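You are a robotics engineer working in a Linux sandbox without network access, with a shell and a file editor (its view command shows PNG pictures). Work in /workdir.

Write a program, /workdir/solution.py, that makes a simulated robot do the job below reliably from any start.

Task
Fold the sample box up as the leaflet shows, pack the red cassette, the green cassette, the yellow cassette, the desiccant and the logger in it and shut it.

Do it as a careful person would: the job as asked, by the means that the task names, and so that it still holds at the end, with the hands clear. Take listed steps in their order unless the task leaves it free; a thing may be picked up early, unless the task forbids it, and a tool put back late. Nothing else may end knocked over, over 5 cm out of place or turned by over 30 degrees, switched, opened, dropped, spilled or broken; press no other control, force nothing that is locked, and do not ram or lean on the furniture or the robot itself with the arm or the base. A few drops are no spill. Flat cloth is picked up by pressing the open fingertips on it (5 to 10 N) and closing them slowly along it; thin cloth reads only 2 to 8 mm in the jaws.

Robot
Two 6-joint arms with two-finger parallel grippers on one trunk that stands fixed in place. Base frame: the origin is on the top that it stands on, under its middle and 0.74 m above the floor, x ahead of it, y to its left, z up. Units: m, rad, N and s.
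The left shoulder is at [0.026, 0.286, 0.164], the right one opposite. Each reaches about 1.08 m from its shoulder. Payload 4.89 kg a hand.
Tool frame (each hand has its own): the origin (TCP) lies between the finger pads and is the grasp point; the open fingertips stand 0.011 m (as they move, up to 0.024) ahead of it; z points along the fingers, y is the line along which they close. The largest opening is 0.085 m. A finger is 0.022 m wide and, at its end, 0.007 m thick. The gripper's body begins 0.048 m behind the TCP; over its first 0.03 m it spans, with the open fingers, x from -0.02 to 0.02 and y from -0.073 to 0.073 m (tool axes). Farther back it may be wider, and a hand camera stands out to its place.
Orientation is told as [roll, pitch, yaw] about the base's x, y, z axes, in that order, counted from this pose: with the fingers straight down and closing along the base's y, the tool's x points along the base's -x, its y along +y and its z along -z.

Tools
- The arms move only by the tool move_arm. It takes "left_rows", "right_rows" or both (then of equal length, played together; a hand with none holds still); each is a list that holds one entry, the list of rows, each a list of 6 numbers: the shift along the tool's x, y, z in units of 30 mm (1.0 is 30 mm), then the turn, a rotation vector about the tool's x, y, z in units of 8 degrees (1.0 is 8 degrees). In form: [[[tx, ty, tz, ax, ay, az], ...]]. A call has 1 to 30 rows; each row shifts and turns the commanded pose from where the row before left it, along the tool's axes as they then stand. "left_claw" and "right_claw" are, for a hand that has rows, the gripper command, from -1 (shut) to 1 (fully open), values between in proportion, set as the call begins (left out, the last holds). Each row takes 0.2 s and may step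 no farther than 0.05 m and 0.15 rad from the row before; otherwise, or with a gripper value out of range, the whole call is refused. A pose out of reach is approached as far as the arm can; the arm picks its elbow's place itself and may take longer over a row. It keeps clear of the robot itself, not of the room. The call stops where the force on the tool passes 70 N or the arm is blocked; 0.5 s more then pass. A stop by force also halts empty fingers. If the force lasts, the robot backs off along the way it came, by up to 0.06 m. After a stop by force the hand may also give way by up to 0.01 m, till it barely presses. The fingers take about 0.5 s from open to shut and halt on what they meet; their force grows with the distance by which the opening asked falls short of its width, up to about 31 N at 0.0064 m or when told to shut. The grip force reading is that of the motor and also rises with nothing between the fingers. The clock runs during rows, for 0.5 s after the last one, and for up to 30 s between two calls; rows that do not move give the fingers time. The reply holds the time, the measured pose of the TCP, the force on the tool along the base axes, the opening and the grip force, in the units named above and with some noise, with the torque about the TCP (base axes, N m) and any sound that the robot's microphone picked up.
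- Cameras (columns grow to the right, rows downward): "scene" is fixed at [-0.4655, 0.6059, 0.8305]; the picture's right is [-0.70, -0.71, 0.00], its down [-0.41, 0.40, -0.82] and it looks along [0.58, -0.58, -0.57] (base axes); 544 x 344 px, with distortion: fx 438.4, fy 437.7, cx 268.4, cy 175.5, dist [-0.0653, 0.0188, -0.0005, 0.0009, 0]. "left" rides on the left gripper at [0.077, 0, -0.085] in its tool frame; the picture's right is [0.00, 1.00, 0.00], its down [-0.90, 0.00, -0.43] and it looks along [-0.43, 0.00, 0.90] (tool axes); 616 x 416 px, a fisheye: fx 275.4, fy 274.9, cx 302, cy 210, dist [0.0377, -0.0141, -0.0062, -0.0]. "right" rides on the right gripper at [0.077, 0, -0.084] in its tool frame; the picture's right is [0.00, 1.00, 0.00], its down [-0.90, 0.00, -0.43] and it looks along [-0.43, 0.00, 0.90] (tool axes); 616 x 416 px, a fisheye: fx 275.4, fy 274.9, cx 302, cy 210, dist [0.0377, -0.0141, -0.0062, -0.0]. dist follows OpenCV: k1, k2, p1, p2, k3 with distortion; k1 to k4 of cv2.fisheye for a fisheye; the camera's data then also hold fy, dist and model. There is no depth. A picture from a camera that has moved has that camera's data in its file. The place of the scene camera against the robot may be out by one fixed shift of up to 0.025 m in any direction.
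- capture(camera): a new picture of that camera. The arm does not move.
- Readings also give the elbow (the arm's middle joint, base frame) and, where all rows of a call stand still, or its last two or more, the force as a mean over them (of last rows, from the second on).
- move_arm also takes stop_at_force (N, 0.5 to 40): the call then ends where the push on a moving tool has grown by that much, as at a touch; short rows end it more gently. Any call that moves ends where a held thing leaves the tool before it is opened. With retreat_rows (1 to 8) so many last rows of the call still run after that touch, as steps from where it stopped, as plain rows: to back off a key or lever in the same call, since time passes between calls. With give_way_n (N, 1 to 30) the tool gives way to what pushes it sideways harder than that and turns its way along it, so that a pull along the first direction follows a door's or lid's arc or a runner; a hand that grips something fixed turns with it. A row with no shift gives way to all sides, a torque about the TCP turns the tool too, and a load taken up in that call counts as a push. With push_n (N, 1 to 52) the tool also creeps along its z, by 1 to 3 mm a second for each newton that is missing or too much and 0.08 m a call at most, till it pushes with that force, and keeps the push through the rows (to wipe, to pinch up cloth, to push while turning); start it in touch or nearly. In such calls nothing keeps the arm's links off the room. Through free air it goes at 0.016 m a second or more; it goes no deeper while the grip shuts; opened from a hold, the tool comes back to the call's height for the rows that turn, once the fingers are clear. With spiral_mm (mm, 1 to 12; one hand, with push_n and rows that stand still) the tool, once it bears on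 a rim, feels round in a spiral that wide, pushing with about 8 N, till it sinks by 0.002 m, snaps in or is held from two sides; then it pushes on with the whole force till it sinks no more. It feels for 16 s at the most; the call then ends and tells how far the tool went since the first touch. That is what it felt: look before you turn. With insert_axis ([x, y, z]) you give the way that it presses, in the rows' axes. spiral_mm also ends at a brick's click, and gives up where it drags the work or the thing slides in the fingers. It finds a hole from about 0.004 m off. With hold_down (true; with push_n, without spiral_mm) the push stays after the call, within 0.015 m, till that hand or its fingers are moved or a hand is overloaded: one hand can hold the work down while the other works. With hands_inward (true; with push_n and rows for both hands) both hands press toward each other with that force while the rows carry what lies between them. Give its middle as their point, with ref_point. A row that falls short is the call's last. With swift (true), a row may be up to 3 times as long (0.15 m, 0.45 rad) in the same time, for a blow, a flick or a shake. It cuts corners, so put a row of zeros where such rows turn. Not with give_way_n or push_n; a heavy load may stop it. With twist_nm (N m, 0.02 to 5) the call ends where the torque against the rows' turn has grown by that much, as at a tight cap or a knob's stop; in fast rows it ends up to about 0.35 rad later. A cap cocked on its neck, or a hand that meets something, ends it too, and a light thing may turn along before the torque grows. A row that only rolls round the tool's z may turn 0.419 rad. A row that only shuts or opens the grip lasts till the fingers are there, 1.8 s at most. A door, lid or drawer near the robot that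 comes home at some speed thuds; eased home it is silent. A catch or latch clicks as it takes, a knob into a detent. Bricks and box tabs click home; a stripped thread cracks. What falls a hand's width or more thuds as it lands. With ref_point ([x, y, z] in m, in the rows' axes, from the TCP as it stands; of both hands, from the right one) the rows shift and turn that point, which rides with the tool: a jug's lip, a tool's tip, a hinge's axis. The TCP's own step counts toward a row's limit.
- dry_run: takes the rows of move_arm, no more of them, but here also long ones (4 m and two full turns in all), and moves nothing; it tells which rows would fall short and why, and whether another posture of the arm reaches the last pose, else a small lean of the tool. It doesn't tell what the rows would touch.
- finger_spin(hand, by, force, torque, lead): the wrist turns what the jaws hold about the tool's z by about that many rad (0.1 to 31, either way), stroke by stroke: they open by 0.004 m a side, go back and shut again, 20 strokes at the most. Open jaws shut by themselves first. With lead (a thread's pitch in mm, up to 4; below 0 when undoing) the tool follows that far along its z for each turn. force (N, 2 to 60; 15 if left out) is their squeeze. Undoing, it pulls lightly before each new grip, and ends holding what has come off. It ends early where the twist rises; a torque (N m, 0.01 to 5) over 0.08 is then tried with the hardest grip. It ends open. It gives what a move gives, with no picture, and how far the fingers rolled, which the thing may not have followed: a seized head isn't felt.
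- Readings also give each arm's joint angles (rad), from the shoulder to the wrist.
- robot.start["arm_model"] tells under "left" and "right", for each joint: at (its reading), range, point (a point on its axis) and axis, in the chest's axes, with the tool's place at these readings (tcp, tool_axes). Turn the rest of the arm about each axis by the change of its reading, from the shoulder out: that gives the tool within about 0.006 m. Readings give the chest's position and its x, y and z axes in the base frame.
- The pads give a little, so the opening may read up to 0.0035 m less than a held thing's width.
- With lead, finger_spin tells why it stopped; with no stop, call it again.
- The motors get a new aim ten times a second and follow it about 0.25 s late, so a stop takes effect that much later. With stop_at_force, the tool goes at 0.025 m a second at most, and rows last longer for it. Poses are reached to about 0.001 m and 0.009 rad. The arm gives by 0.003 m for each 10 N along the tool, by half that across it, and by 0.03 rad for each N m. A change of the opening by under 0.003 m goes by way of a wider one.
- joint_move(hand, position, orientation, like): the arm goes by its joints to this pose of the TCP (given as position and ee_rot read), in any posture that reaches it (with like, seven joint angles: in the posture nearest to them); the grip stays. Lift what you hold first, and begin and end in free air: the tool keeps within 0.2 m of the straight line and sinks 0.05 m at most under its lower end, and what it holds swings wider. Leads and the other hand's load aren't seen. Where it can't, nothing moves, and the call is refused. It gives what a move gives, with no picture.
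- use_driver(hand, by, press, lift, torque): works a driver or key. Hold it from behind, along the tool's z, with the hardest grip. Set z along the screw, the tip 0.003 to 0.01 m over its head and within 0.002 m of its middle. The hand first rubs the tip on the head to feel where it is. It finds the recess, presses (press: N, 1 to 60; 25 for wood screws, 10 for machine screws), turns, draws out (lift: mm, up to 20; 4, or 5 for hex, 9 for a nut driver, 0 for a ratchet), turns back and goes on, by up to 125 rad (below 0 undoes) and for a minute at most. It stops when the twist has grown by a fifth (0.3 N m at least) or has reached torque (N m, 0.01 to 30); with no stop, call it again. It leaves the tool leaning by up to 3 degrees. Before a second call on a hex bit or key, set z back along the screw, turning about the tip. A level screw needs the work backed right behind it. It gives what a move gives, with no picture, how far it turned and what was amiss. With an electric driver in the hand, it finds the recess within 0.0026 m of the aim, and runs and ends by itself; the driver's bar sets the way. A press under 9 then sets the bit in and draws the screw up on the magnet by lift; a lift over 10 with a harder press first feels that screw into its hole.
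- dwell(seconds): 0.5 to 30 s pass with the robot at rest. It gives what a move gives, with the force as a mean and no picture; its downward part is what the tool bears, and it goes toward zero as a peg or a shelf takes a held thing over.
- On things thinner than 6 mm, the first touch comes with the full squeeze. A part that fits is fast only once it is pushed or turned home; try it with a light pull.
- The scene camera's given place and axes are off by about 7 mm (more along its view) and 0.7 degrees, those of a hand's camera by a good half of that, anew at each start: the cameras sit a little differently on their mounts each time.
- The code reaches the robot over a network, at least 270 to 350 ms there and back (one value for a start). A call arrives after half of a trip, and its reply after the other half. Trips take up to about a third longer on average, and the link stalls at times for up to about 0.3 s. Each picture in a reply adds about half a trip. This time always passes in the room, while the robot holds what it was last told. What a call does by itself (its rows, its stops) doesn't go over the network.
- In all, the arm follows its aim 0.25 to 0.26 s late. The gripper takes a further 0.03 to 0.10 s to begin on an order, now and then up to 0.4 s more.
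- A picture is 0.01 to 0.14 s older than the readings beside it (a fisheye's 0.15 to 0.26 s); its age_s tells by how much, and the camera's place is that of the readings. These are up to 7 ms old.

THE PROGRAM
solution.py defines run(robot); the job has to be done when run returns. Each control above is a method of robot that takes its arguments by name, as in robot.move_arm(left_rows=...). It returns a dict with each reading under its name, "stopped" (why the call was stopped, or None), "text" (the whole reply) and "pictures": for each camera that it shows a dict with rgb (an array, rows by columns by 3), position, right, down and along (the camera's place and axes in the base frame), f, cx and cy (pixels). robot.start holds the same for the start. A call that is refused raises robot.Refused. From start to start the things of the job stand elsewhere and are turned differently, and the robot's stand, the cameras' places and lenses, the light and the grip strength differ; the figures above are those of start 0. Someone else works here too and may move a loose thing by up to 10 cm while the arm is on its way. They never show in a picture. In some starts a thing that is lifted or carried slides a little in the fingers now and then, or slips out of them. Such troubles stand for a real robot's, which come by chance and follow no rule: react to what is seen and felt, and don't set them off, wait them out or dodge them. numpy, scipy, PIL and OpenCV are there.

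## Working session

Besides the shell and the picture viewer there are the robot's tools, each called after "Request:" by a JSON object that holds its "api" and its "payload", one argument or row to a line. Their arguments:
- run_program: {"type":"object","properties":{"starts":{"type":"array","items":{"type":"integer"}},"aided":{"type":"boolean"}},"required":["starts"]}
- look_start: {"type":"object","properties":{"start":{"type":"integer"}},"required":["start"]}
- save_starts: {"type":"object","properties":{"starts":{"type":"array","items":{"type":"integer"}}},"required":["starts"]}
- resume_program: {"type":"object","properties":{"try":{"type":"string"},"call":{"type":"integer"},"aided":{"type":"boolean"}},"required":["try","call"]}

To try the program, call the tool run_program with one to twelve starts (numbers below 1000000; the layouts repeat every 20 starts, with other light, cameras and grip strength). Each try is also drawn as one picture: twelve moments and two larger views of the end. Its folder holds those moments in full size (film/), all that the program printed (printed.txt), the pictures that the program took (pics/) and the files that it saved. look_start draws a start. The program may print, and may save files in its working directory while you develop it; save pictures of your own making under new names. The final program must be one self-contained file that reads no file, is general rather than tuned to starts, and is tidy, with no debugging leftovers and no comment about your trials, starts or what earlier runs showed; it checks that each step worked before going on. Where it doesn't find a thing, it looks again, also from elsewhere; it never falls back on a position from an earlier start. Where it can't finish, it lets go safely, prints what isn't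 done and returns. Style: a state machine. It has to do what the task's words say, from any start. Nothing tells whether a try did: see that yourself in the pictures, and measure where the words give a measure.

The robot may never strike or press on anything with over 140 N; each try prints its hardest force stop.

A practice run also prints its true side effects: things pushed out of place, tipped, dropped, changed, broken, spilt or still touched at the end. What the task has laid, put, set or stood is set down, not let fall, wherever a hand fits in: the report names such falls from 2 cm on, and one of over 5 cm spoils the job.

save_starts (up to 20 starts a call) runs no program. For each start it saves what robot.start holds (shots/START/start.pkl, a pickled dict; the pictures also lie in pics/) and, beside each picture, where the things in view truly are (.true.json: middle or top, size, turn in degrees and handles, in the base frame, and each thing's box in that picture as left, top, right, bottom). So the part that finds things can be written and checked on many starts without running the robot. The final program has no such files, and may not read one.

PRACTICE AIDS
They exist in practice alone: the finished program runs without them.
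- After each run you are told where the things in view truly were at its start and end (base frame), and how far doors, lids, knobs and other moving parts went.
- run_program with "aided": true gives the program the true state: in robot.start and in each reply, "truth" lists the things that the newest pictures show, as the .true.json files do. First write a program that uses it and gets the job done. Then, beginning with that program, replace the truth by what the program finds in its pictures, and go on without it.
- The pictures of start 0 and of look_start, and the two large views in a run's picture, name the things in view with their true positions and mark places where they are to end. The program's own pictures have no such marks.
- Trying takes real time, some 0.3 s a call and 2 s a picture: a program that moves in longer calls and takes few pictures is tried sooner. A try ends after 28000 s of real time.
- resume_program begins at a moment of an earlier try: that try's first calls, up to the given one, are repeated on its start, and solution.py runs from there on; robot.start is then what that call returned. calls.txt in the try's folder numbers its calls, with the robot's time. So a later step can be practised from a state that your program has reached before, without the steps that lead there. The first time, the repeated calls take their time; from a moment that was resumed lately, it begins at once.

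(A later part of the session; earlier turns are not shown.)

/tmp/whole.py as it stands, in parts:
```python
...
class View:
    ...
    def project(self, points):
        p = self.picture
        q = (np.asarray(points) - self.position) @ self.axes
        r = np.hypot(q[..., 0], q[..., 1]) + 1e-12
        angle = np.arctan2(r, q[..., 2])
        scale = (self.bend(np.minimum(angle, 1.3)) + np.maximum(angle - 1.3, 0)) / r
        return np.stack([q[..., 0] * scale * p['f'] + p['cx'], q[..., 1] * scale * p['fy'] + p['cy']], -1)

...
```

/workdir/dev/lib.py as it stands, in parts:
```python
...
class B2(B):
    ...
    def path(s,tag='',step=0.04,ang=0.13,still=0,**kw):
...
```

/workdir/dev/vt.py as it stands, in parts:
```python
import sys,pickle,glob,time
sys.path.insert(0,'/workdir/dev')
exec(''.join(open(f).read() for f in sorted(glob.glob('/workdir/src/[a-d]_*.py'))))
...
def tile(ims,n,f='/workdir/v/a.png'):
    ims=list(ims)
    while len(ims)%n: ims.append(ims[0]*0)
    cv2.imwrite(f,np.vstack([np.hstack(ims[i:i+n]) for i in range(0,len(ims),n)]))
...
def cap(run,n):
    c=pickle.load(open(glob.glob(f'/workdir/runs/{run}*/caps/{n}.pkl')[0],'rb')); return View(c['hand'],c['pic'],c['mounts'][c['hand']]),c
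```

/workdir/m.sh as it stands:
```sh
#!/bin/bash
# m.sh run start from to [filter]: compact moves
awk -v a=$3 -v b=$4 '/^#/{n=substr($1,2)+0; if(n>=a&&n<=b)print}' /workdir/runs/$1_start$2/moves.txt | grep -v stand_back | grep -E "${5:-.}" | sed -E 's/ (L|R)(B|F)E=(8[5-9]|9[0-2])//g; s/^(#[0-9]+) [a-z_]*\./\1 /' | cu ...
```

```bash
cd /workdir; grep -A40 "== pack" runs/071_start25/log.txt | cut -c1-170 | tail -42; cat runs/071_start25/moved.txt | grep -v "sample box" | cut -c1-160; grep -B2 -A3 TROUBLE runs/071_start30/log.txt | cut -c1-220
```

```text
== pack #404 t=961 FW=90 IW=86 LBE=87 LFE=90 LS=90 LW=91 LID=-1 WT=94
  #412 pick red cassette [0.401 0.329] (0, 0.041) ('err', [0.2, -0.2], 'z', 0.016, 'tilt', 0)
  #414 carry red cassette [0.13  0.069]  ('err', [-0.5, 0.1], 'z', 0.129, 'tilt', 0)
  #415 read_box (174,101,1) err 1.1 0.5 -0.3 
  #419 set_down red cassette [0.131 0.068] True ('err', [-1.5, -0.1], 'z', 0.019, 'tilt', 0)
== pack #419 t=995 BW=3 FW=90 IW=86 LBE=87 LS=90 RBE=88 RFE=90 RS=90 WT=94
  #426 pick green cassette [0.35 0.4 ] (0, 0.041) ('err', [1.9, 0.4], 'z', 0.016, 'tilt', 0)
  #428 carry green cassette [0.177 0.049]  ('err', [2.4, 0.0], 'z', 0.129, 'tilt', 0)
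  #429 read_box (174,101,1) err 0.9 0.2 -0.4 
  #433 set_down green cassette [0.175 0.049] True ('err', [2.4, 1.3], 'z', 0.019, 'tilt', 0)
== pack #433 t=1026 BW=3 FW=90 IW=86 LBE=87 LFE=90 LS=90 RBE=88 RS=90 WT=94
  #455 seek yellow cassette [0.406 0.46 ]  ('err', [0.9, -1.9], 'z', 0.016, 'tilt', 0)
  #462 pick yellow cassette [0.406 0.462] (0, 0.041) ('err', [1.9, 0.3], 'z', 0.016, 'tilt', 0)
  #464 carry yellow cassette [0.22  0.068]  ('err', [0.2, 0.3], 'z', 0.129, 'tilt', 0)
  #465 read_box (174,101,1) err 1.4 0.4 -0.5 
  #469 set_down yellow cassette [0.221 0.069] True ('err', [2.7, -0.2], 'z', 0.019, 'tilt', 0)
== pack #469 t=1097 BW=3 FW=90 IW=86 LBE=87 LFE=90 LS=90 RBE=88 RS=90 WT=94
  #476 pick desiccant [0.326 0.304] (0, 0.03) ('err', [0.9, 0.3], 'z', 0.015, 'tilt', 0)
  #478 carry.go_over heard: thud stopped in row 12 (left hand): the held thing left the tool
!! TROUBLE pack #478 stopped in row 12 (left hand): the held thing left the tool; the commanded pose is now the measured one
  #485 read_box (174,101,1) err 0.3 0.1 -0.4 
== pack #485 t=1127 FW=90 IW=86 LBE=87 LFE=90 LS=90 LW=91 LID=-1 WT=94
!! TROUBLE pack #504 the desiccant is not to be seen
  #511 read_box (174,101,1) err 0.3 -0.1 -0.4 
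== pack #511 t=1176 FW=90 IW=86 LBE=87 LFE=90 LS=90 LW=91 LID=-1 WT=94
!! TROUBLE pack #530 the desiccant is not to be seen
  #537 read_box (174,101,1) err 0.2 -0.1 -0.4 
== pack #537 t=1224 FW=90 IW=86 LBE=87 LFE=90 LS=90 LW=91 LID=-1 WT=94
!! TROUBLE pack #556 the desiccant is not to be seen
  #563 read_box (174,101,1) err 0.4 -0.1 -0.4 
== pack #563 t=1272 FW=90 IW=86 LBE=87 LFE=90 LS=90 LW=91 LID=-1 WT=94
!! TROUBLE pack #582 the desiccant is not to be seen
END #584 IW=86 LBE=87 LFE=90 LS=90 WT=94 cpu 15
  #39 MOVED red cassette [0.284, -0.009, 0.016] [0.284, 0.018, 0.126] tilt 0 yaw -63.0 -63.0
  #40 MOVED red cassette [0.284, 0.018, 0.126] [0.398, 0.329, 0.126] tilt 0 yaw -63.0 -63.0
  #41 MOVED red cassette [0.398, 0.329, 0.126] [0.401, 0.329, 0.08] tilt 0 yaw -63.0 -63.0
  #42 MOVED red cassette [0.401, 0.329, 0.08] [0.401, 0.329, 0.016] tilt 0 yaw -63.0 -63.0
  #63 MOVED green cassette [0.214, 0.284, 0.016] [0.214, 0.283, 0.125] tilt 2 yaw 166.0 165.0
  #64 MOVED green cassette [0.214, 0.283, 0.125] [0.348, 0.4, 0.124] tilt 1 yaw 165.0 120.0
  #65 MOVED green cassette [0.348, 0.4, 0.124] [0.348, 0.4, 0.077] tilt 1 yaw 120.0 120.0
  #66 MOVED green cassette [0.348, 0.4, 0.077] [0.35, 0.4, 0.017] tilt 1 yaw 120.0 119.0
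  #77 MOVED yellow cassette [0.249, 0.138, 0.016] [0.251, 0.137, 0.126] tilt 0 yaw 109.0 109.0
  #78 MOVED yellow cassette [0.251, 0.137, 0.126] [0.44, 0.408, 0.126] tilt 0 yaw 109.0 109.0
  #79 MOVED yellow cassette [0.44, 0.408, 0.126] [0.437, 0.407, 0.079] tilt 0 yaw 109.0 109.0
  #80 MOVED yellow cassette [0.437, 0.407, 0.079] [0.44, 0.408, 0.016] tilt 0 yaw 109.0 109.0
  #413 MOVED red cassette [0.401, 0.329, 0.016] [0.401, 0.331, 0.126] tilt 0 yaw -63.0 -63.0
  #414 MOVED red cassette [0.401, 0.331, 0.126] [0.13, 0.069, 0.129] tilt 0 yaw -63.0 -168.0
  #416 MOVED red cassette [0.13, 0.069, 0.129] [0.131, 0.068, 0.083] tilt 0 yaw -168.0 -168.0
  #417 MOVED red cassette [0.131, 0.068, 0.083] [0.132, 0.068, 0.019] tilt 0 yaw -168.0 -168.0
  #427 MOVED green cassette [0.348, 0.4, 0.016] [0.348, 0.398, 0.13] tilt 0 yaw 118.0 118.0
  #428 MOVED green cassette [0.348, 0.398, 0.13] [0.175, 0.049, 0.129] tilt 0 yaw 118.0 13.0
  #430 MOVED green cassette [0.175, 0.049, 0.129] [0.174, 0.048, 0.086] tilt 0 yaw 13.0 13.0
  #431 MOVED green cassette [0.174, 0.048, 0.086] [0.173, 0.048, 0.019] tilt 0 yaw 13.0 13.0
  #439 MOVED yellow cassette [0.44, 0.408, 0.016] [0.405, 0.462, 0.016] tilt 0 yaw 109.0 110.0
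  #463 MOVED yellow cassette [0.404, 0.462, 0.016] [0.403, 0.462, 0.129] tilt 0 yaw 110.0 110.0
  #464 MOVED yellow cassette [0.403, 0.462, 0.129] [0.22, 0.068, 0.129] tilt 0 yaw 110.0 6.0
  #466 MOVED yellow cassette [0.22, 0.068, 0.129] [0.218, 0.07, 0.085] tilt 0 yaw 6.0 6.0
  #467 MOVED yellow cassette [0.218, 0.07, 0.085] [0.218, 0.069, 0.019] tilt 0 yaw 6.0 6.0
  #477 MOVED desiccant [0.325, 0.304, 0.015] [0.326, 0.307, 0.127] tilt 0 yaw 76.0 76.0
  #478 MOVED desiccant [0.326, 0.307, 0.127] [0.291, 0.304, 0.015] tilt 180 yaw 76.0 -73.0
  #54 carry yellow cassette [0.35  0.381]  ('err', [-0.4, 0.2], 'z', 0.128, 'tilt', 0)
  #56 park.set_down stopped in row 1 (left hand): the held thing left the tool
!! TROUBLE clear_the_way #56 stopped in row 1 (left hand): the held thing left the tool; the commanded pose is now the measured one
  #63 read_box (200,-250,-3) err 1.1 -0.6 0.0 
== clear_the_way #63 t=132 
  #70 pick desiccant [0.305 0.109] (0, 0.03) ('err', [-2.6, -2.4], 'z', 0.015, 'tilt', 0)
--
  #84 read_box (200,-250,-3) err 1.2 -0.7 0.0 
  #88 square_the_blank.slide left hand out of reach, approached as far as the arm can: row 16 (row 16: the arm would meet the robot's body; short by 0.008 m and 0.0 rad)
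!! TROUBLE square_the_blank #88 a pose is out of reach
  #95 read_box (130,-172,6) err -0.1 -0.3 0.3 
== square_the_blank #95 t=198 
  #100 read_box (130,-172,6) err 0.1 -0.4 0.4 
--
== fold_front_ears #188 t=433 LBE=90 LS=68
  #192 glance (166,-18,0) err 2.8 -0.5 -0.1 BIG
!! TROUBLE fold_front_ears #198 something is in the way of the fingers
  #205 read_box (165,-18,0) err 2.4 -0.8 -0.3 BIG LFE=8/91
== fold_front_ears #205 t=480 LBE=90 LFE=91 LS=69
  #209 glance (166,-18,0) err 2.2 -1.0 0.0 BIG LFE=8/91
```

```bash
cd /workdir; ./m.sh 071 21 248 251; ./m.sh 071 21 359 363; for s in 25 26 30 34 35 37 38 47 48 42 52; do echo "## $s"; awk '/^== /{st=$2} st~/roll|press/' runs/071_start$s/moves.txt | grep -E "pinch_roll|press_tabs l" | sed -E 's/^(#[0-9]+) [a-z_]*\./\1 /' | awk '{w="";for(i=1;i<=NF;i++){if($i~/^WT=/)wt=substr($i,4); if($i~/^IW=/)iw=substr($i,4); if($i~/^o[0-9]/)o=$i; if($i~/click/)w="*"; if($i=="F")fz=$(i+3)}; printf "%s:%s/%s(%s)%s ", o,wt,iw,fz,w} END{print ""}' | sed 's/\.[0-9]:/:/g'; done
```

```text
#248 pinch_roll l -0.2 81.5 87.5 F -1 0 0 o40.5  | B(168,-20,1) FW=90 IW=109 LS=92 WT=70
#249 come_down l -1.2 75.9 70.3 F 0 0 0 o0.1  | B(168,-20,1) FW=52 IW=64 LS=92 WT=55
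#250 feel_to l 0.1 75.4 62.5 F 0 0 0 o0.1  | B(168,-20,1) FW=52 IW=64 LS=92 WT=55
#251 press_tabs l 0.8 74.1 53.3 F -2 2 20 o0.1  | B(168,-20,1) FW=53 IW=72 LS=92 WT=50
#359 pinch_roll l 0.6 84.4 88.5 F 0 0 1 o40.2  | B(170,-63,0) FW=90 IW=106 LS=92 WT=70
#360 come_down l 1.5 77.4 77.0 F 0 0 -1 o0.0  | B(170,-63,0) FW=88 IW=91 LS=92 WT=70
#361 feel_to l -0.5 76.8 62.2 F 0 0 -1 o0.0  | B(170,-63,0) FW=88 IW=85 LS=92 WT=70
#362 press_tabs l -2.4 74.7 49.3 F 1 -5 10 o0.0  | B(170,-63,0) FW=87 IW=75 LS=92 WT=74
#363 press_tabs l -2.8 77.9 84.6 F 0 0 1 o0.0  | B(170,-62,0) FW=86 IW=70 LS=92 WT=68
## 25
o33:95/49(0) o33:96/53(0) o32:96/54(2) o22:88/75(2) o19:80/87(1) o15:72/100(6) o9:71/109(0) o13:78/100(0) o13:79/100(0) o9:80/100(0)* o9:84/96(5) o13:84/95(0) o40:84/95(0) o40:84/95(-1) o0:94/85(21) o0:94/85(0) 
## 26
o32:96/52(2) o32:97/54(4) o9:70/110(5) o9:71/109(3) o13:77/102(-2) o13:77/102(1) o9:78/102(1) o9:81/100(31)* o13:81/98(0) o40:81/98(0) o40:81/98(-1) o0:94/87(20) o0:93/86(0) 
## 30
o33:95/50(2) o32:96/54(3) o9:70/110(3) o9:70/110(-1) o13:72/107(0) o13:72/107(-1) o9:72/108(1) o9:81/100(7)* o14:81/98(0) o40:81/98(0) o40:81/98(0) o0:85/94(15) o0:86/94(0) 
## 34
o33:96/51(0) o33:96/54(0) o33:96/54(0) o9:72/108(6) o9:73/108(3) o13:78/102(1) o13:79/100(0) o10:80/100(0) o9:80/100(12)* o13:80/99(0) o39:80/99(1) o39:80/99(1) o0:91/88(15) o0:91/88(0) 
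## 35
o33:95/52(-1) o30:97/57(4) o9:71/109(4) o9:71/109(1) o13:75/104(-1) o13:76/103(1) o9:76/104(-1) o9:80/100(30)* o13:80/98(0) o40:80/98(-1) o40:80/98(0) o0:94/86(22) o0:94/85(1) 
## 37
o33:95/52(1) o33:96/55(0) o9:72/108(3) o9:72/108(0) o13:78/102(1) o13:78/101(1) o9:79/101(0) o9:81/100(18)* o13:81/98(0) o39:81/98(1) o39:81/98(-1) o0:92/87(21) o0:92/87(-1) 
## 38
o33:96/52(0) o34:97/51(6) o22:90/73(4) o20:83/82(1) o18:78/90(5) o15:73/99(3) o9:71/109(6) o9:72/109(0) o13:77/102(0) o13:77/102(0) o9:79/102(-1) o9:82/98(7)* o13:82/97(0) o40:82/97(0) o40:82/97(0) o0:89/90(17) o0:89/90(0) 
## 47
o32:96/51(0) o32:97/53(4) o9:70/110(8) o9:70/110(4) o13:76/103(0) o13:77/102(-2) o10:79/102(-1) o9:80/100(4)* o13:80/99(-1) o40:80/99(0) o40:80/99(-1) o0:89/90(17) o0:89/90(0) 
## 48
o32:95/52(0) o31:97/54(3) o9:71/110(6) o9:71/110(5) o13:72/107(0) o13:74/105(-1) o10:75/104(0) o9:78/102(2) o13:79/100(0) o40:79/100(-1) o40:79/100(0) o0:95/85(19)* o0:94/85(0) 
## 42
o32:96/52(0) o32:97/54(3) o8:71/109(7) o8:72/109(3) o13:77/102(1) o13:78/101(0) o9:79/101(0) o9:81/99(14)* o14:81/98(0) o39:81/98(0) o40:81/98(0) o0:91/88(17) o0:91/88(0) 
## 52
o34:96/50(0) o34:97/52(4) o23:91/71(2) o20:84/81(2) o20:82/83(2) o17:76/95(3) o14:70/104(7) o9:72/109(0) o13:78/101(0) o13:78/101(0) o9:79/101(0) o9:83/97(7)* o14:83/96(0) o40:83/96(0) o40:83/96(0) o0:94/85(24) o0:94/85(0) 
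```

```bash
cd /workdir; ls runs/071_start25/caps | sort -n | awk -F. '$1>478 && $1<512' | tr '\n' ' '; cat > /tmp/v1.py <<'E'
import sys; sys.path.insert(0,'/workdir/dev')
from vt import *
import os
ns=sorted(int(f[:-4]) for f in os.listdir('/workdir/runs/071_start25/caps')); ns=[n for n in ns if 470<n<505]
ims=[]
for n in ns:
    v,c=cap('071_start25',n)
    p=v.project(np.array([0.291,0.304,0.015]) if n>478 else np.array([0.325,0.304,0.015]))
    if 50<p[0]<566 and 50<p[1]<366:
        x,y=p.astype(int); im=np.clip(v.rgb,0,255).astype(np.uint8)[y-50:y+50,x-50:x+50,::-1]
        im=cv2.resize(im,None,fx=3,fy=3,interpolation=cv2.INTER_CUBIC); cv2.putText(im,str(n),(5,20),0,.6,(0,0,255),2); ims.append(im)
tile(ims,4)
E
python /tmp/v1.py
```

```text
484.pkl 485.pkl 490.pkl 494.pkl 496.pkl 498.pkl 500.pkl 502.pkl 504.pkl 510.pkl 511.pkl 
```

View /workdir/v/a.png

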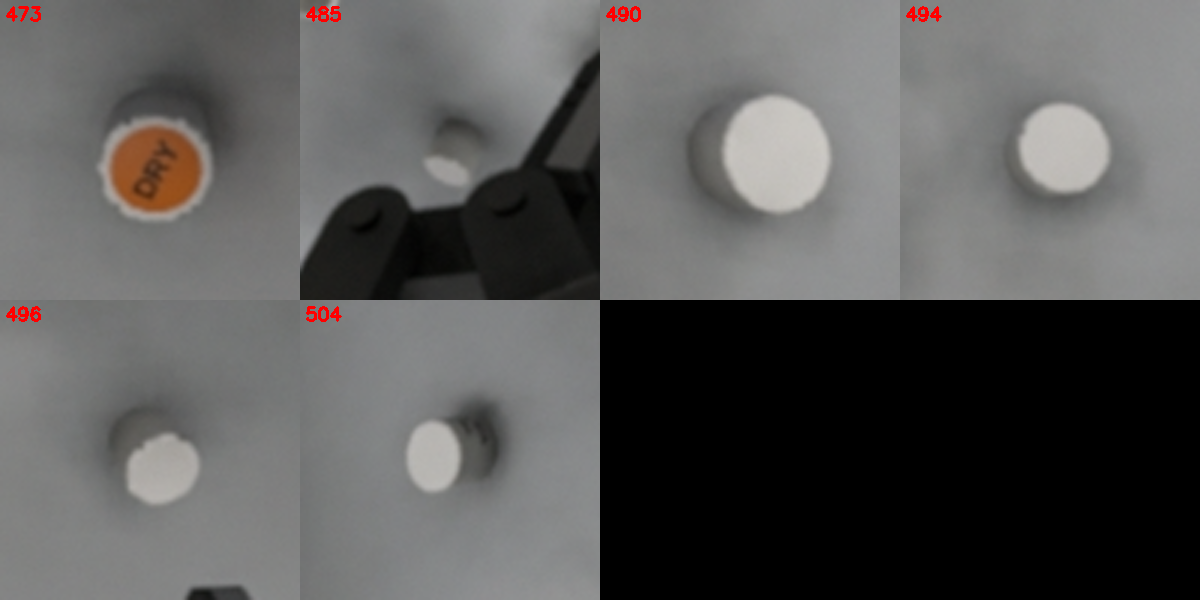

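```bash
cd /workdir; awk '$1>=225 && $1<=250' runs/071_start21/aim.txt; ./m.sh 071 21 238 246 . 220; grep -E "#22[0-9]" runs/071_start21/log.txt; cat runs/071_start*/aim.txt | awk '{f=substr($7,2)+0; if(f<2.2){n++; x+=$3*$3;y+=$4*$4;z+=$5*$5;a+=$6*$6; r=sqrt($3*$3+$4*$4+$5*$5); if(r>2)b++; if(r>3)c++}} END{print n,sqrt(x/n),sqrt(y/n),sqrt(z/n),sqrt(a/n),b,c}'; grep -h "BIG" runs/071_start*/log.txt | wc -l; grep -h "read_box\|glance" runs/071_start*/log.txt | wc -l;  grep -h "BIG" runs/071_start*/log.txt | awk '{for(i=1;i<=NF;i++) if($i=="err"){a=$(i+1);b=$(i+2);c=$(i+3)}; if(a*a>9||b*b>9||c*c>4) print}' | cut -c1-120 | head -20
```

```text
225 r 0.9 -3.8 2.3 0.003 F0.5 MENDED
227 r 1.8 5.4 3.7 0.017 F15.7 
229 l -0.4 0.3 -1.2 0.004 F0.4 MENDED
232 l -0.3 -0.9 -0.0 0.002 F5.0 
233 l -0.2 -0.7 0.7 0.005 F4.2 
234 l -0.3 -0.2 -0.5 0.003 F3.0 
235 l -0.1 -0.5 0.1 0.004 F3.9 
236 l 0.1 -0.3 -0.4 0.007 F3.5 
237 l 0.1 -1.3 2.1 0.013 F8.8 
238 l -0.2 1.2 -0.4 0.005 F3.1 
239 l 0.1 0.9 0.2 0.005 F5.7 
240 l -0.5 0.3 0.6 0.003 F6.6 
241 l 0.7 -2.3 -0.6 0.003 F5.9 
242 l 0.7 -2.3 -0.6 0.004 F0.2 MENDED
244 l -1.2 1.9 -2.7 0.010 F3.6 
246 l -1.1 2.8 3.5 0.002 F0.2 MENDED
247 l -0.2 0.3 0.4 0.001 F0.3 MENDED
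249 l -1.0 0.0 -4.6 0.004 F0.5 MENDED
#238 pinch_roll l -0.3 72.4 14.6 F 0 4 1 o32.7  | B(168,-22,1) FW=89 IW=51 RS=91 WT=96
#239 pinch_roll l -0.2 72.2 7.2 F -1 4 3 o32.7  | B(168,-22,1) FW=90 IW=54 RS=91 WT=96
#240 pinch_roll l -0.7 83.6 6.6 F 0 1 7 o9.5  | B(168,-28,1) FW=90 IW=110 LBE=100 LS=92 RBE=100 WT=70
#241 pinch_roll l -2.0 83.9 6.4 F 0 -5 1 o9.5  | B(169,-26,0) FW=90 IW=110 LBE=98 LS=92 RBE=97 WT=70
#242 pinch_roll l -2.0 83.9 6.4 F 0 0 0 o13.1  | B(169,-26,0) FW=90 IW=109 LBE=98 LS=92 RBE=97 WT=70
#243 pinch_roll l -2.4 84.5 16.0 F 1 -4 -2 o13.9  | B(168,-23,0,t2) BW=2 FW=90 IW=109 LBE=96 LS=92 RBE=95 WT=70
#244 pinch_roll l -1.5 82.4 15.3 F 1 -5 1 o9.8  | B(168,-20,1,t2) BW=2 FW=90 IW=110 LBE=93 LS=92 WT=70
#245 pinch_roll l -1.5 82.9 9.5 F -2 5 11 o9.2  | B(168,-20,1) FW=90 IW=110 LS=92 WT=70
#246 pinch_roll l -1.4 83.0 9.5 F 0 0 0 o13.9  | B(168,-20,1) FW=90 IW=109 LS=92 WT=70
  #224 read_box (171,-22,1) err -0.0 -0.7 0.1 
== roll_front_wall #224 t=529 FW=44 IW=5 LBE=88 LFE=86 LS=70 WT=23
  #228 glance (169,-21,0) err -1.6 -2.3 0.7 BIG
1494 0.909518 0.918343 1.22699 0.00434652 314 92
50
449
  #290 glance (138,111,0) err -3.4 -2.7 0.6 BIG
  #178 read_box (170,-21,0) err 3.6 0.3 -0.2 BIG
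  #263 glance (139,112,0) err -3.4 -3.4 0.8 BIG
```

```bash
cd /workdir; ./m.sh 071 30 186 200 . 170; grep -E "leaflet|beaker|salt|dish" runs/071_start*/moved.txt | cut -c1-170; grep -h -E "^  #[0-9]+ [a-z_.]+ (heard|stopped|left|right)" runs/071_start*/log.txt | sed -E 's/^  #[0-9]+ //; s/row [0-9]+/row N/g; s/[0-9]\.[0-9]+/X/g' | cut -c1-130 | sort | uniq -c | sort -rn | head -20; grep -c "" runs/071_start52/moves.txt; grep -n "pick\|set_down" runs/071_start52/log.txt | cut -c1-140
```

```text
#189 come_down r 2.9 -47.7 73.6 F 0 -1 -1 o0.2  | B(166,-18,0) LS=68 RS=65
#190 feel_to r 1.6 -45.5 15.4 F 0 0 1 o0.2  | B(166,-18,0) LS=68 RS=65
#191 hold r 1.5 -44.6 4.5 F 0 -4 28 o0.2  | B(166,-18,0) LS=68 RS=65
#193 come_down l 119.7 123.9 72.8 F 0 0 -1 o0.0  | B(166,-18,0) LS=68 RS=65
#194 feel_to l 120.5 125.5 18.6 F -1 -1 1 o0.0  | B(166,-18,0) LS=68 RS=65
#195 fold_ear l 66.8 43.1 18.1 F 0 1 1 o0.0  | B(166,-18,0) LFE=168 LS=69 RS=65
#196 fold_ear l 45.5 105.1 89.8 F 0 0 0 o0.0  | B(166,-18,0) LS=69 RS=65
#197 come_down l -111.8 124.0 74.9 F -1 0 0 o0.0  | B(166,-17,0) LS=69 RS=65
#198 feel_to l -112.8 125.8 37.9 F 0 0 1 o0.0 stopped in row 2 (left hand): TOUCH | B(165,-18,0) LS=69 RS=63
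#199 let_go l -113.2 125.3 176.3 F 0 0 0 o0.0  | B(165,-18,0) LS=69 RS=63
#200 let_go r 0.3 -43.6 174.7 F 0 0 0 o0.2  | B(165,-18,0) LS=69 RS=63
     10 roll_front_wall.pinch_roll heard: click, click
      9 square_the_blank.lift_off stopped in row N (left hand): the held thing left the tool
      8 roll_front_wall stopped in row N (left hand): the held thing left the tool
      2 roll_front_wall.pinch_roll stopped in row N (left hand): the held thing left the tool
      2 carry.go_over heard: thud stopped in row N (left hand): the held thing left the tool
      1 square_the_blank.slide left hand out of reach, approached as far as the arm can: row N (row N: the arm would meet the robot's body
      1 press_tabs.lift_off stopped in row N (right hand): the held thing left the tool
      1 press_tabs heard: click, click
      1 park.set_down stopped in row N (left hand): the held thing left the tool
422
3:  #37 pick yellow cassette [ 0.325 -0.024] (0, 0.041) ('err', [1.1, -1.3], 'z', 0.016, 'tilt', 0)
5:  #44 set_down yellow cassette [0.34 0.33] True ('err', [0.0, -1.0], 'z', 0.016, 'tilt', 0)
48:  #335 pick red cassette [0.379 0.257] (0, 0.041) ('err', [0.5, -1.2], 'z', 0.016, 'tilt', 0)
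51:  #342 set_down red cassette [0.128 0.068] True ('err', [-2.0, 1.4], 'z', 0.019, 'tilt', 0)
53:  #349 pick green cassette [0.509 0.062] (6, 0.041) ('err', [-0.2, -0.1], 'z', 0.016, 'tilt', 0)
56:  #356 set_down green cassette [0.173 0.05 ] True ('err', [-0.2, -0.4], 'z', 0.019, 'tilt', 0)
58:  #363 pick yellow cassette [0.34 0.33] (0, 0.041) ('err', [0.8, -1.2], 'z', 0.016, 'tilt', 0)
61:  #370 set_down yellow cassette [0.218 0.069] True ('err', [-2.0, 0.0], 'z', 0.019, 'tilt', 0)
63:  #378 pick desiccant [ 0.545 -0.055] (11, 0.03) ('err', [-0.3, -0.5], 'z', 0.015, 'tilt', 0)
66:  #386 set_down desiccant [0.133 0.131] True ('err', [1.7, -1.9], 'z', 0.018, 'tilt', 0)
68:  #393 pick logger [0.344 0.155] (0, 0.034) ('err', [-2.1, -0.6], 'z', 0.01, 'tilt', 0)
71:  #400 set_down logger [0.197 0.129] True ('err', [-2.6, -0.5], 'z', 0.013, 'tilt', 0)
```

```bash
cd /workdir; cat > /tmp/a1.py <<'E'
import glob,re,numpy as np,collections
S=collections.defaultdict(list)
for d in glob.glob('/workdir/runs/071_start*'):
    lab={}
    for l in open(d+'/moves.txt'):
        if l[0]=='#': w=l.split(); lab[int(w[0][1:])]=w[1].split('.')[-1]
    prev={'l':'start','r':'start'}
    for l in open(d+'/aim.txt'):
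        w=l.split()
        if 'MENDED' not in l: continue
        k=lab.get(int(w[0]),'?'); k=k if k in('come_down','stand_back') else 'other'
        S[(prev[w[1]],k)].append([float(x) for x in w[2:6]]); prev[w[1]]=k
for k,v in sorted(S.items()):
    v=np.array(v); print(k,len(v),v.mean(0).round(2),v.std(0).round(3),'p95',np.percentile(np.linalg.norm(v[:,:3],axis=1),95).round(1))
E
python /tmp/a1.py; grep -h "MOVED" runs/0{6[6-9],7[01]}_start*/moved.txt | grep -v "sample box" | awk '{for(i=1;i<=NF;i++) if($i=="tilt" && $(i+1)>15) print}' | cut -c1-150 | head
```

```text
('come_down', 'come_down') 15 [-0.34  0.03  0.28  0.  ] [1.705e+00 1.252e+00 1.910e+00 1.000e-03] p95 4.6
('come_down', 'other') 193 [ 0.03 -0.02  0.12  0.  ] [0.827 0.924 1.215 0.002] p95 2.9
('come_down', 'stand_back') 195 [-0.12  0.15 -0.05  0.  ] [1.012 0.992 1.228 0.002] p95 3.4
('other', 'come_down') 50 [ 0.02 -0.01 -0.89  0.  ] [1.102e+00 1.012e+00 2.446e+00 2.000e-03] p95 5.0
('other', 'other') 334 [-0.   -0.03  0.16  0.  ] [0.794 0.782 1.26  0.003] p95 3.1
('other', 'stand_back') 196 [-0.02  0.08  0.13  0.  ] [0.92  0.88  0.996 0.002] p95 2.8
('stand_back', 'come_down') 338 [-0.04 -0.08  0.    0.  ] [0.935 0.936 0.967 0.002] p95 2.9
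('stand_back', 'other') 44 [0.33 0.1  0.26 0.  ] [0.875 1.062 1.102 0.002] p95 3.1
('stand_back', 'stand_back') 108 [-0.17 -0.07  0.03  0.  ] [0.727 0.926 0.794 0.002] p95 2.2
('start', 'other') 13 [-0.75  0.25  1.88  0.  ] [0.865 0.927 1.318 0.002] p95 4.1
('start', 'stand_back') 11 [ 0.04 -0.37 -0.61  0.01] [0.839 1.165 1.48  0.002] p95 3.8
  #478 MOVED desiccant [0.326, 0.307, 0.127] [0.291, 0.304, 0.015] tilt 180 yaw 76.0 -73.0
```

```bash
cd /workdir; wc -l src/*.py; cat src/e_arms.py
```

```text
   52 src/a_geom.py
   84 src/b_model.py
  190 src/c_vision.py
  164 src/d_items.py
  168 src/e_arms.py
  391 src/f_job.py
  468 src/g_states.py
 1517 total
# ---------------------------------------------------------------- the arms

class Trouble(Exception):
    """A step did not go as planned; the state machine clears the hands and tries again."""


class Slipped(Trouble):
    """A carried thing has left the fingers."""


class Arms:
    """Moves the hands through poses, each a pair of the TCP's position and the tool's axes."""

    WRIST_BACK, BASE_ROOM = 0.25, 0.272

    def __init__(self, robot):
        self.robot = robot
        self.reply = robot.start
        self.bases = {hand: np.array(robot.start['arm_model'][hand]['point'][0][:2]) for hand in HANDS}
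        self.opening = {hand: robot.start[f'{hand}_opening'] for hand in HANDS}
        self.mounts = {hand: np.zeros(6) for hand in HANDS}
        self.aim = {hand: self.pose(hand) for hand in HANDS}
        self.clicks = 0

    def pose(self, hand):
        return np.array(self.reply[f'{hand}_position']), tool_axes(self.reply[f'{hand}_ee_rot'])

    def tip(self, hand):
        position, axes = self.pose(hand)
        return position + axes[:, 2] * tip_ahead(self.width(hand))

    def force(self, hand):
        return np.array(self.reply.get(f'{hand}_mean force', self.reply[f'{hand}_force']))

    def width(self, hand):
        return self.reply[f'{hand}_opening']

    def view(self, hand):
        return View(hand, self.robot.capture(camera=hand)['pictures'][hand], self.mounts[hand])

    def wait(self, seconds):
        self.reply = self.robot.dwell(seconds=seconds)

    @staticmethod
    def azimuth(hand, axes):
        """The camera's bearing, counted the way that this hand's wrist can turn."""
        middle = SIDES[hand] * np.radians(135)
        return middle + wrap(np.arctan2(axes[1, 0], axes[0, 0]) - middle)

    def between(self, hand, start, end):
        """A function from 0..1 to the poses on the way, and the angle turned on it."""
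        a, b = self.azimuth(hand, start[1]), self.azimuth(hand, end[1])
        lean = yawed(-a) @ start[1]
        change = Rotation.from_matrix(lean.T @ yawed(-b) @ end[1]).as_rotvec()

        def at(t):
            return start[0] + (end[0] - start[0]) * t, yawed(a + (b - a) * t) @ lean @ turn(change * t)
        return at, abs(b - a) + np.linalg.norm(change)

    @staticmethod
    def rows(start, poses):
        rows = []
        for (p0, R0), (p1, R1) in zip([start] + poses, poses):
            row = np.r_[R0.T @ (p1 - p0) / 0.03, Rotation.from_matrix(R0.T @ R1).as_rotvec() / np.radians(8)]
            rows.append(row.round(7).tolist())
        return rows

    def steps(self, paths, step, angle=0.14):
        """Cut the hands' paths, of equally many poses, into equally many small steps."""
        dense = {hand: [] for hand in paths}
        last = {hand: self.aim[hand] for hand in paths}
        for poses in zip(*paths.values()):
            legs = {hand: self.between(hand, last[hand], pose) for hand, pose in zip(paths, poses)}
            count = max(max(np.linalg.norm(pose[0] - last[hand][0]) / step, legs[hand][1] / angle) for hand, pose in zip(paths, poses))
            count = max(1, int(np.ceil(count - 1e-6)))
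            for hand, pose in zip(paths, poses):
                dense[hand] += [legs[hand][0](k / count) for k in range(1, count + 1)]
                last[hand] = pose
        return dense

    def move(self, paths, step=0.04, still=0, openings=None, touch=None, carrying=False):
        """Run the hands along paths.  With touch (N) the move ends at such a push, and True is returned."""
        options = {} if touch is None else {'stop_at_force': touch}
        for hand, opening in (openings or {}).items():
            self.opening[hand] = opening
            options[f'{hand}_claw'] = float(np.clip(opening / 0.0425 - 1, -1, 1))
        dense = {hand: poses + poses[-1:] * still for hand, poses in self.steps(paths, step).items()}
        while any(dense.values()):
            now = {hand: poses[:30] for hand, poses in dense.items()}
            rows = {f'{hand}_rows': [self.rows(self.aim[hand], poses)] for hand, poses in now.items()}
            self.reply = self.robot.move_arm(**rows, **options)
            text, stopped = self.reply['text'], self.reply['stopped']
            self.clicks += sum(line.count('click') for line in text.splitlines() if 'heard' in line)
            if not stopped and 'out of reach' not in text:
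                self.aim.update({hand: poses[-1] for hand, poses in now.items()})
                dense = {hand: poses[30:] for hand, poses in dense.items()}
                continue
            self.aim.update({hand: self.pose(hand) for hand in paths})
            if not stopped:
                raise Trouble('a pose is out of reach')
            if 'left the tool' in stopped:
                if carrying:
                    raise Slipped(stopped)
                row = int(re.search(r'row (\d+)', text).group(1))
                dense = self.steps({hand: poses[row - 1:] for hand, poses in dense.items()}, step)
                continue
            if touch is not None and 'as was asked' in stopped:
                return True
            raise Trouble(stopped)
        for hand in paths if still >= 2 else []:
            self.mend_aim(hand)
        return False

    def mend_aim(self, hand):
        """Rows are relative, so the pose that they count from can stray; a free hand at rest shows by how much."""
        (position, axes), (aimed, aimed_axes) = self.pose(hand), self.aim[hand]
        if np.linalg.norm(self.force(hand)) < 2.2:
            share = np.clip(np.linalg.norm(position - aimed) / 0.003, 0.35, 0.9)
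            astray = Rotation.from_matrix(aimed_axes.T @ axes).as_rotvec()
            self.aim[hand] = aimed + share * (position - aimed), aimed_axes @ turn(0.25 * astray)

    def go(self, hand, *poses, opening=None, **options):
        return self.move({hand: list(poses)}, openings=None if opening is None else {hand: opening}, **options)

    def shift(self, hand, by, **options):
        position, axes = self.aim[hand]
        return self.go(hand, (position + by, axes), **options)

    def grip(self, hand, opening, still=4):
        self.go(hand, self.aim[hand], opening=opening, still=still)

    def route(self, hand, goal, height):
        """Up to height, across and round the arm's own base, and down to goal."""
        def raised(pose):
            return np.r_[pose[0][:2], max(pose[0][2], height)], pose[1]

        def from_base(pose):
            return (pose[0] - self.WRIST_BACK * pose[1][:, 2])[:2] - self.bases[hand]

        start = raised(self.aim[hand])
        room = min(self.BASE_ROOM, np.linalg.norm(from_base(start)), np.linalg.norm(from_base(goal)))
        leg = self.between(hand, start, raised(goal))[0]
        poses = []
        for t in np.linspace(0, 1, 5):
            position, axes = leg(t)
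            out = from_base((position, axes))
            lack = max(0., (room + 0.006 * (0 < t < 1)) / np.linalg.norm(out) - 1)
            poses.append((position + np.r_[out * lack, 0], axes))
        return poses + [goal]

    def travel(self, goals, height=0.15, **options):
        self.move({hand: self.route(hand, goal, height) for hand, goal in goals.items()}, step=0.048, **options)

    def wrist_outline(self, hand, position, axes):
        """The foremost and lowest points of the wrist's joints, which stand out sideways from the arm's plane."""
        wrist = position - 0.242 * axes[:, 2]
        out = wrist[:2] - self.bases[hand]
        sideways = yawed(np.arctan2(out[1], out[0]) + np.arcsin(min(0.134 / np.linalg.norm(out), 1)))[:, 1]
        onward = np.cross(axes[:, 2], sideways)
        onward /= np.linalg.norm(onward)
        joints = [wrist + 0.025 * onward, wrist - 0.1 * onward + 0.152 * sideways]
        return np.array([joint + 0.055 * np.array(way) for joint in joints for way in ((1, 0, 0), (0, 0, -1))])

    def can_reach(self, hand, *poses):
        dense = self.steps({hand: list(poses)}, step=0.3, angle=1.2)[hand]
        return 'short' not in self.robot.dry_run(**{f'{hand}_rows': [self.rows(self.aim[hand], dense)]})['text']
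```

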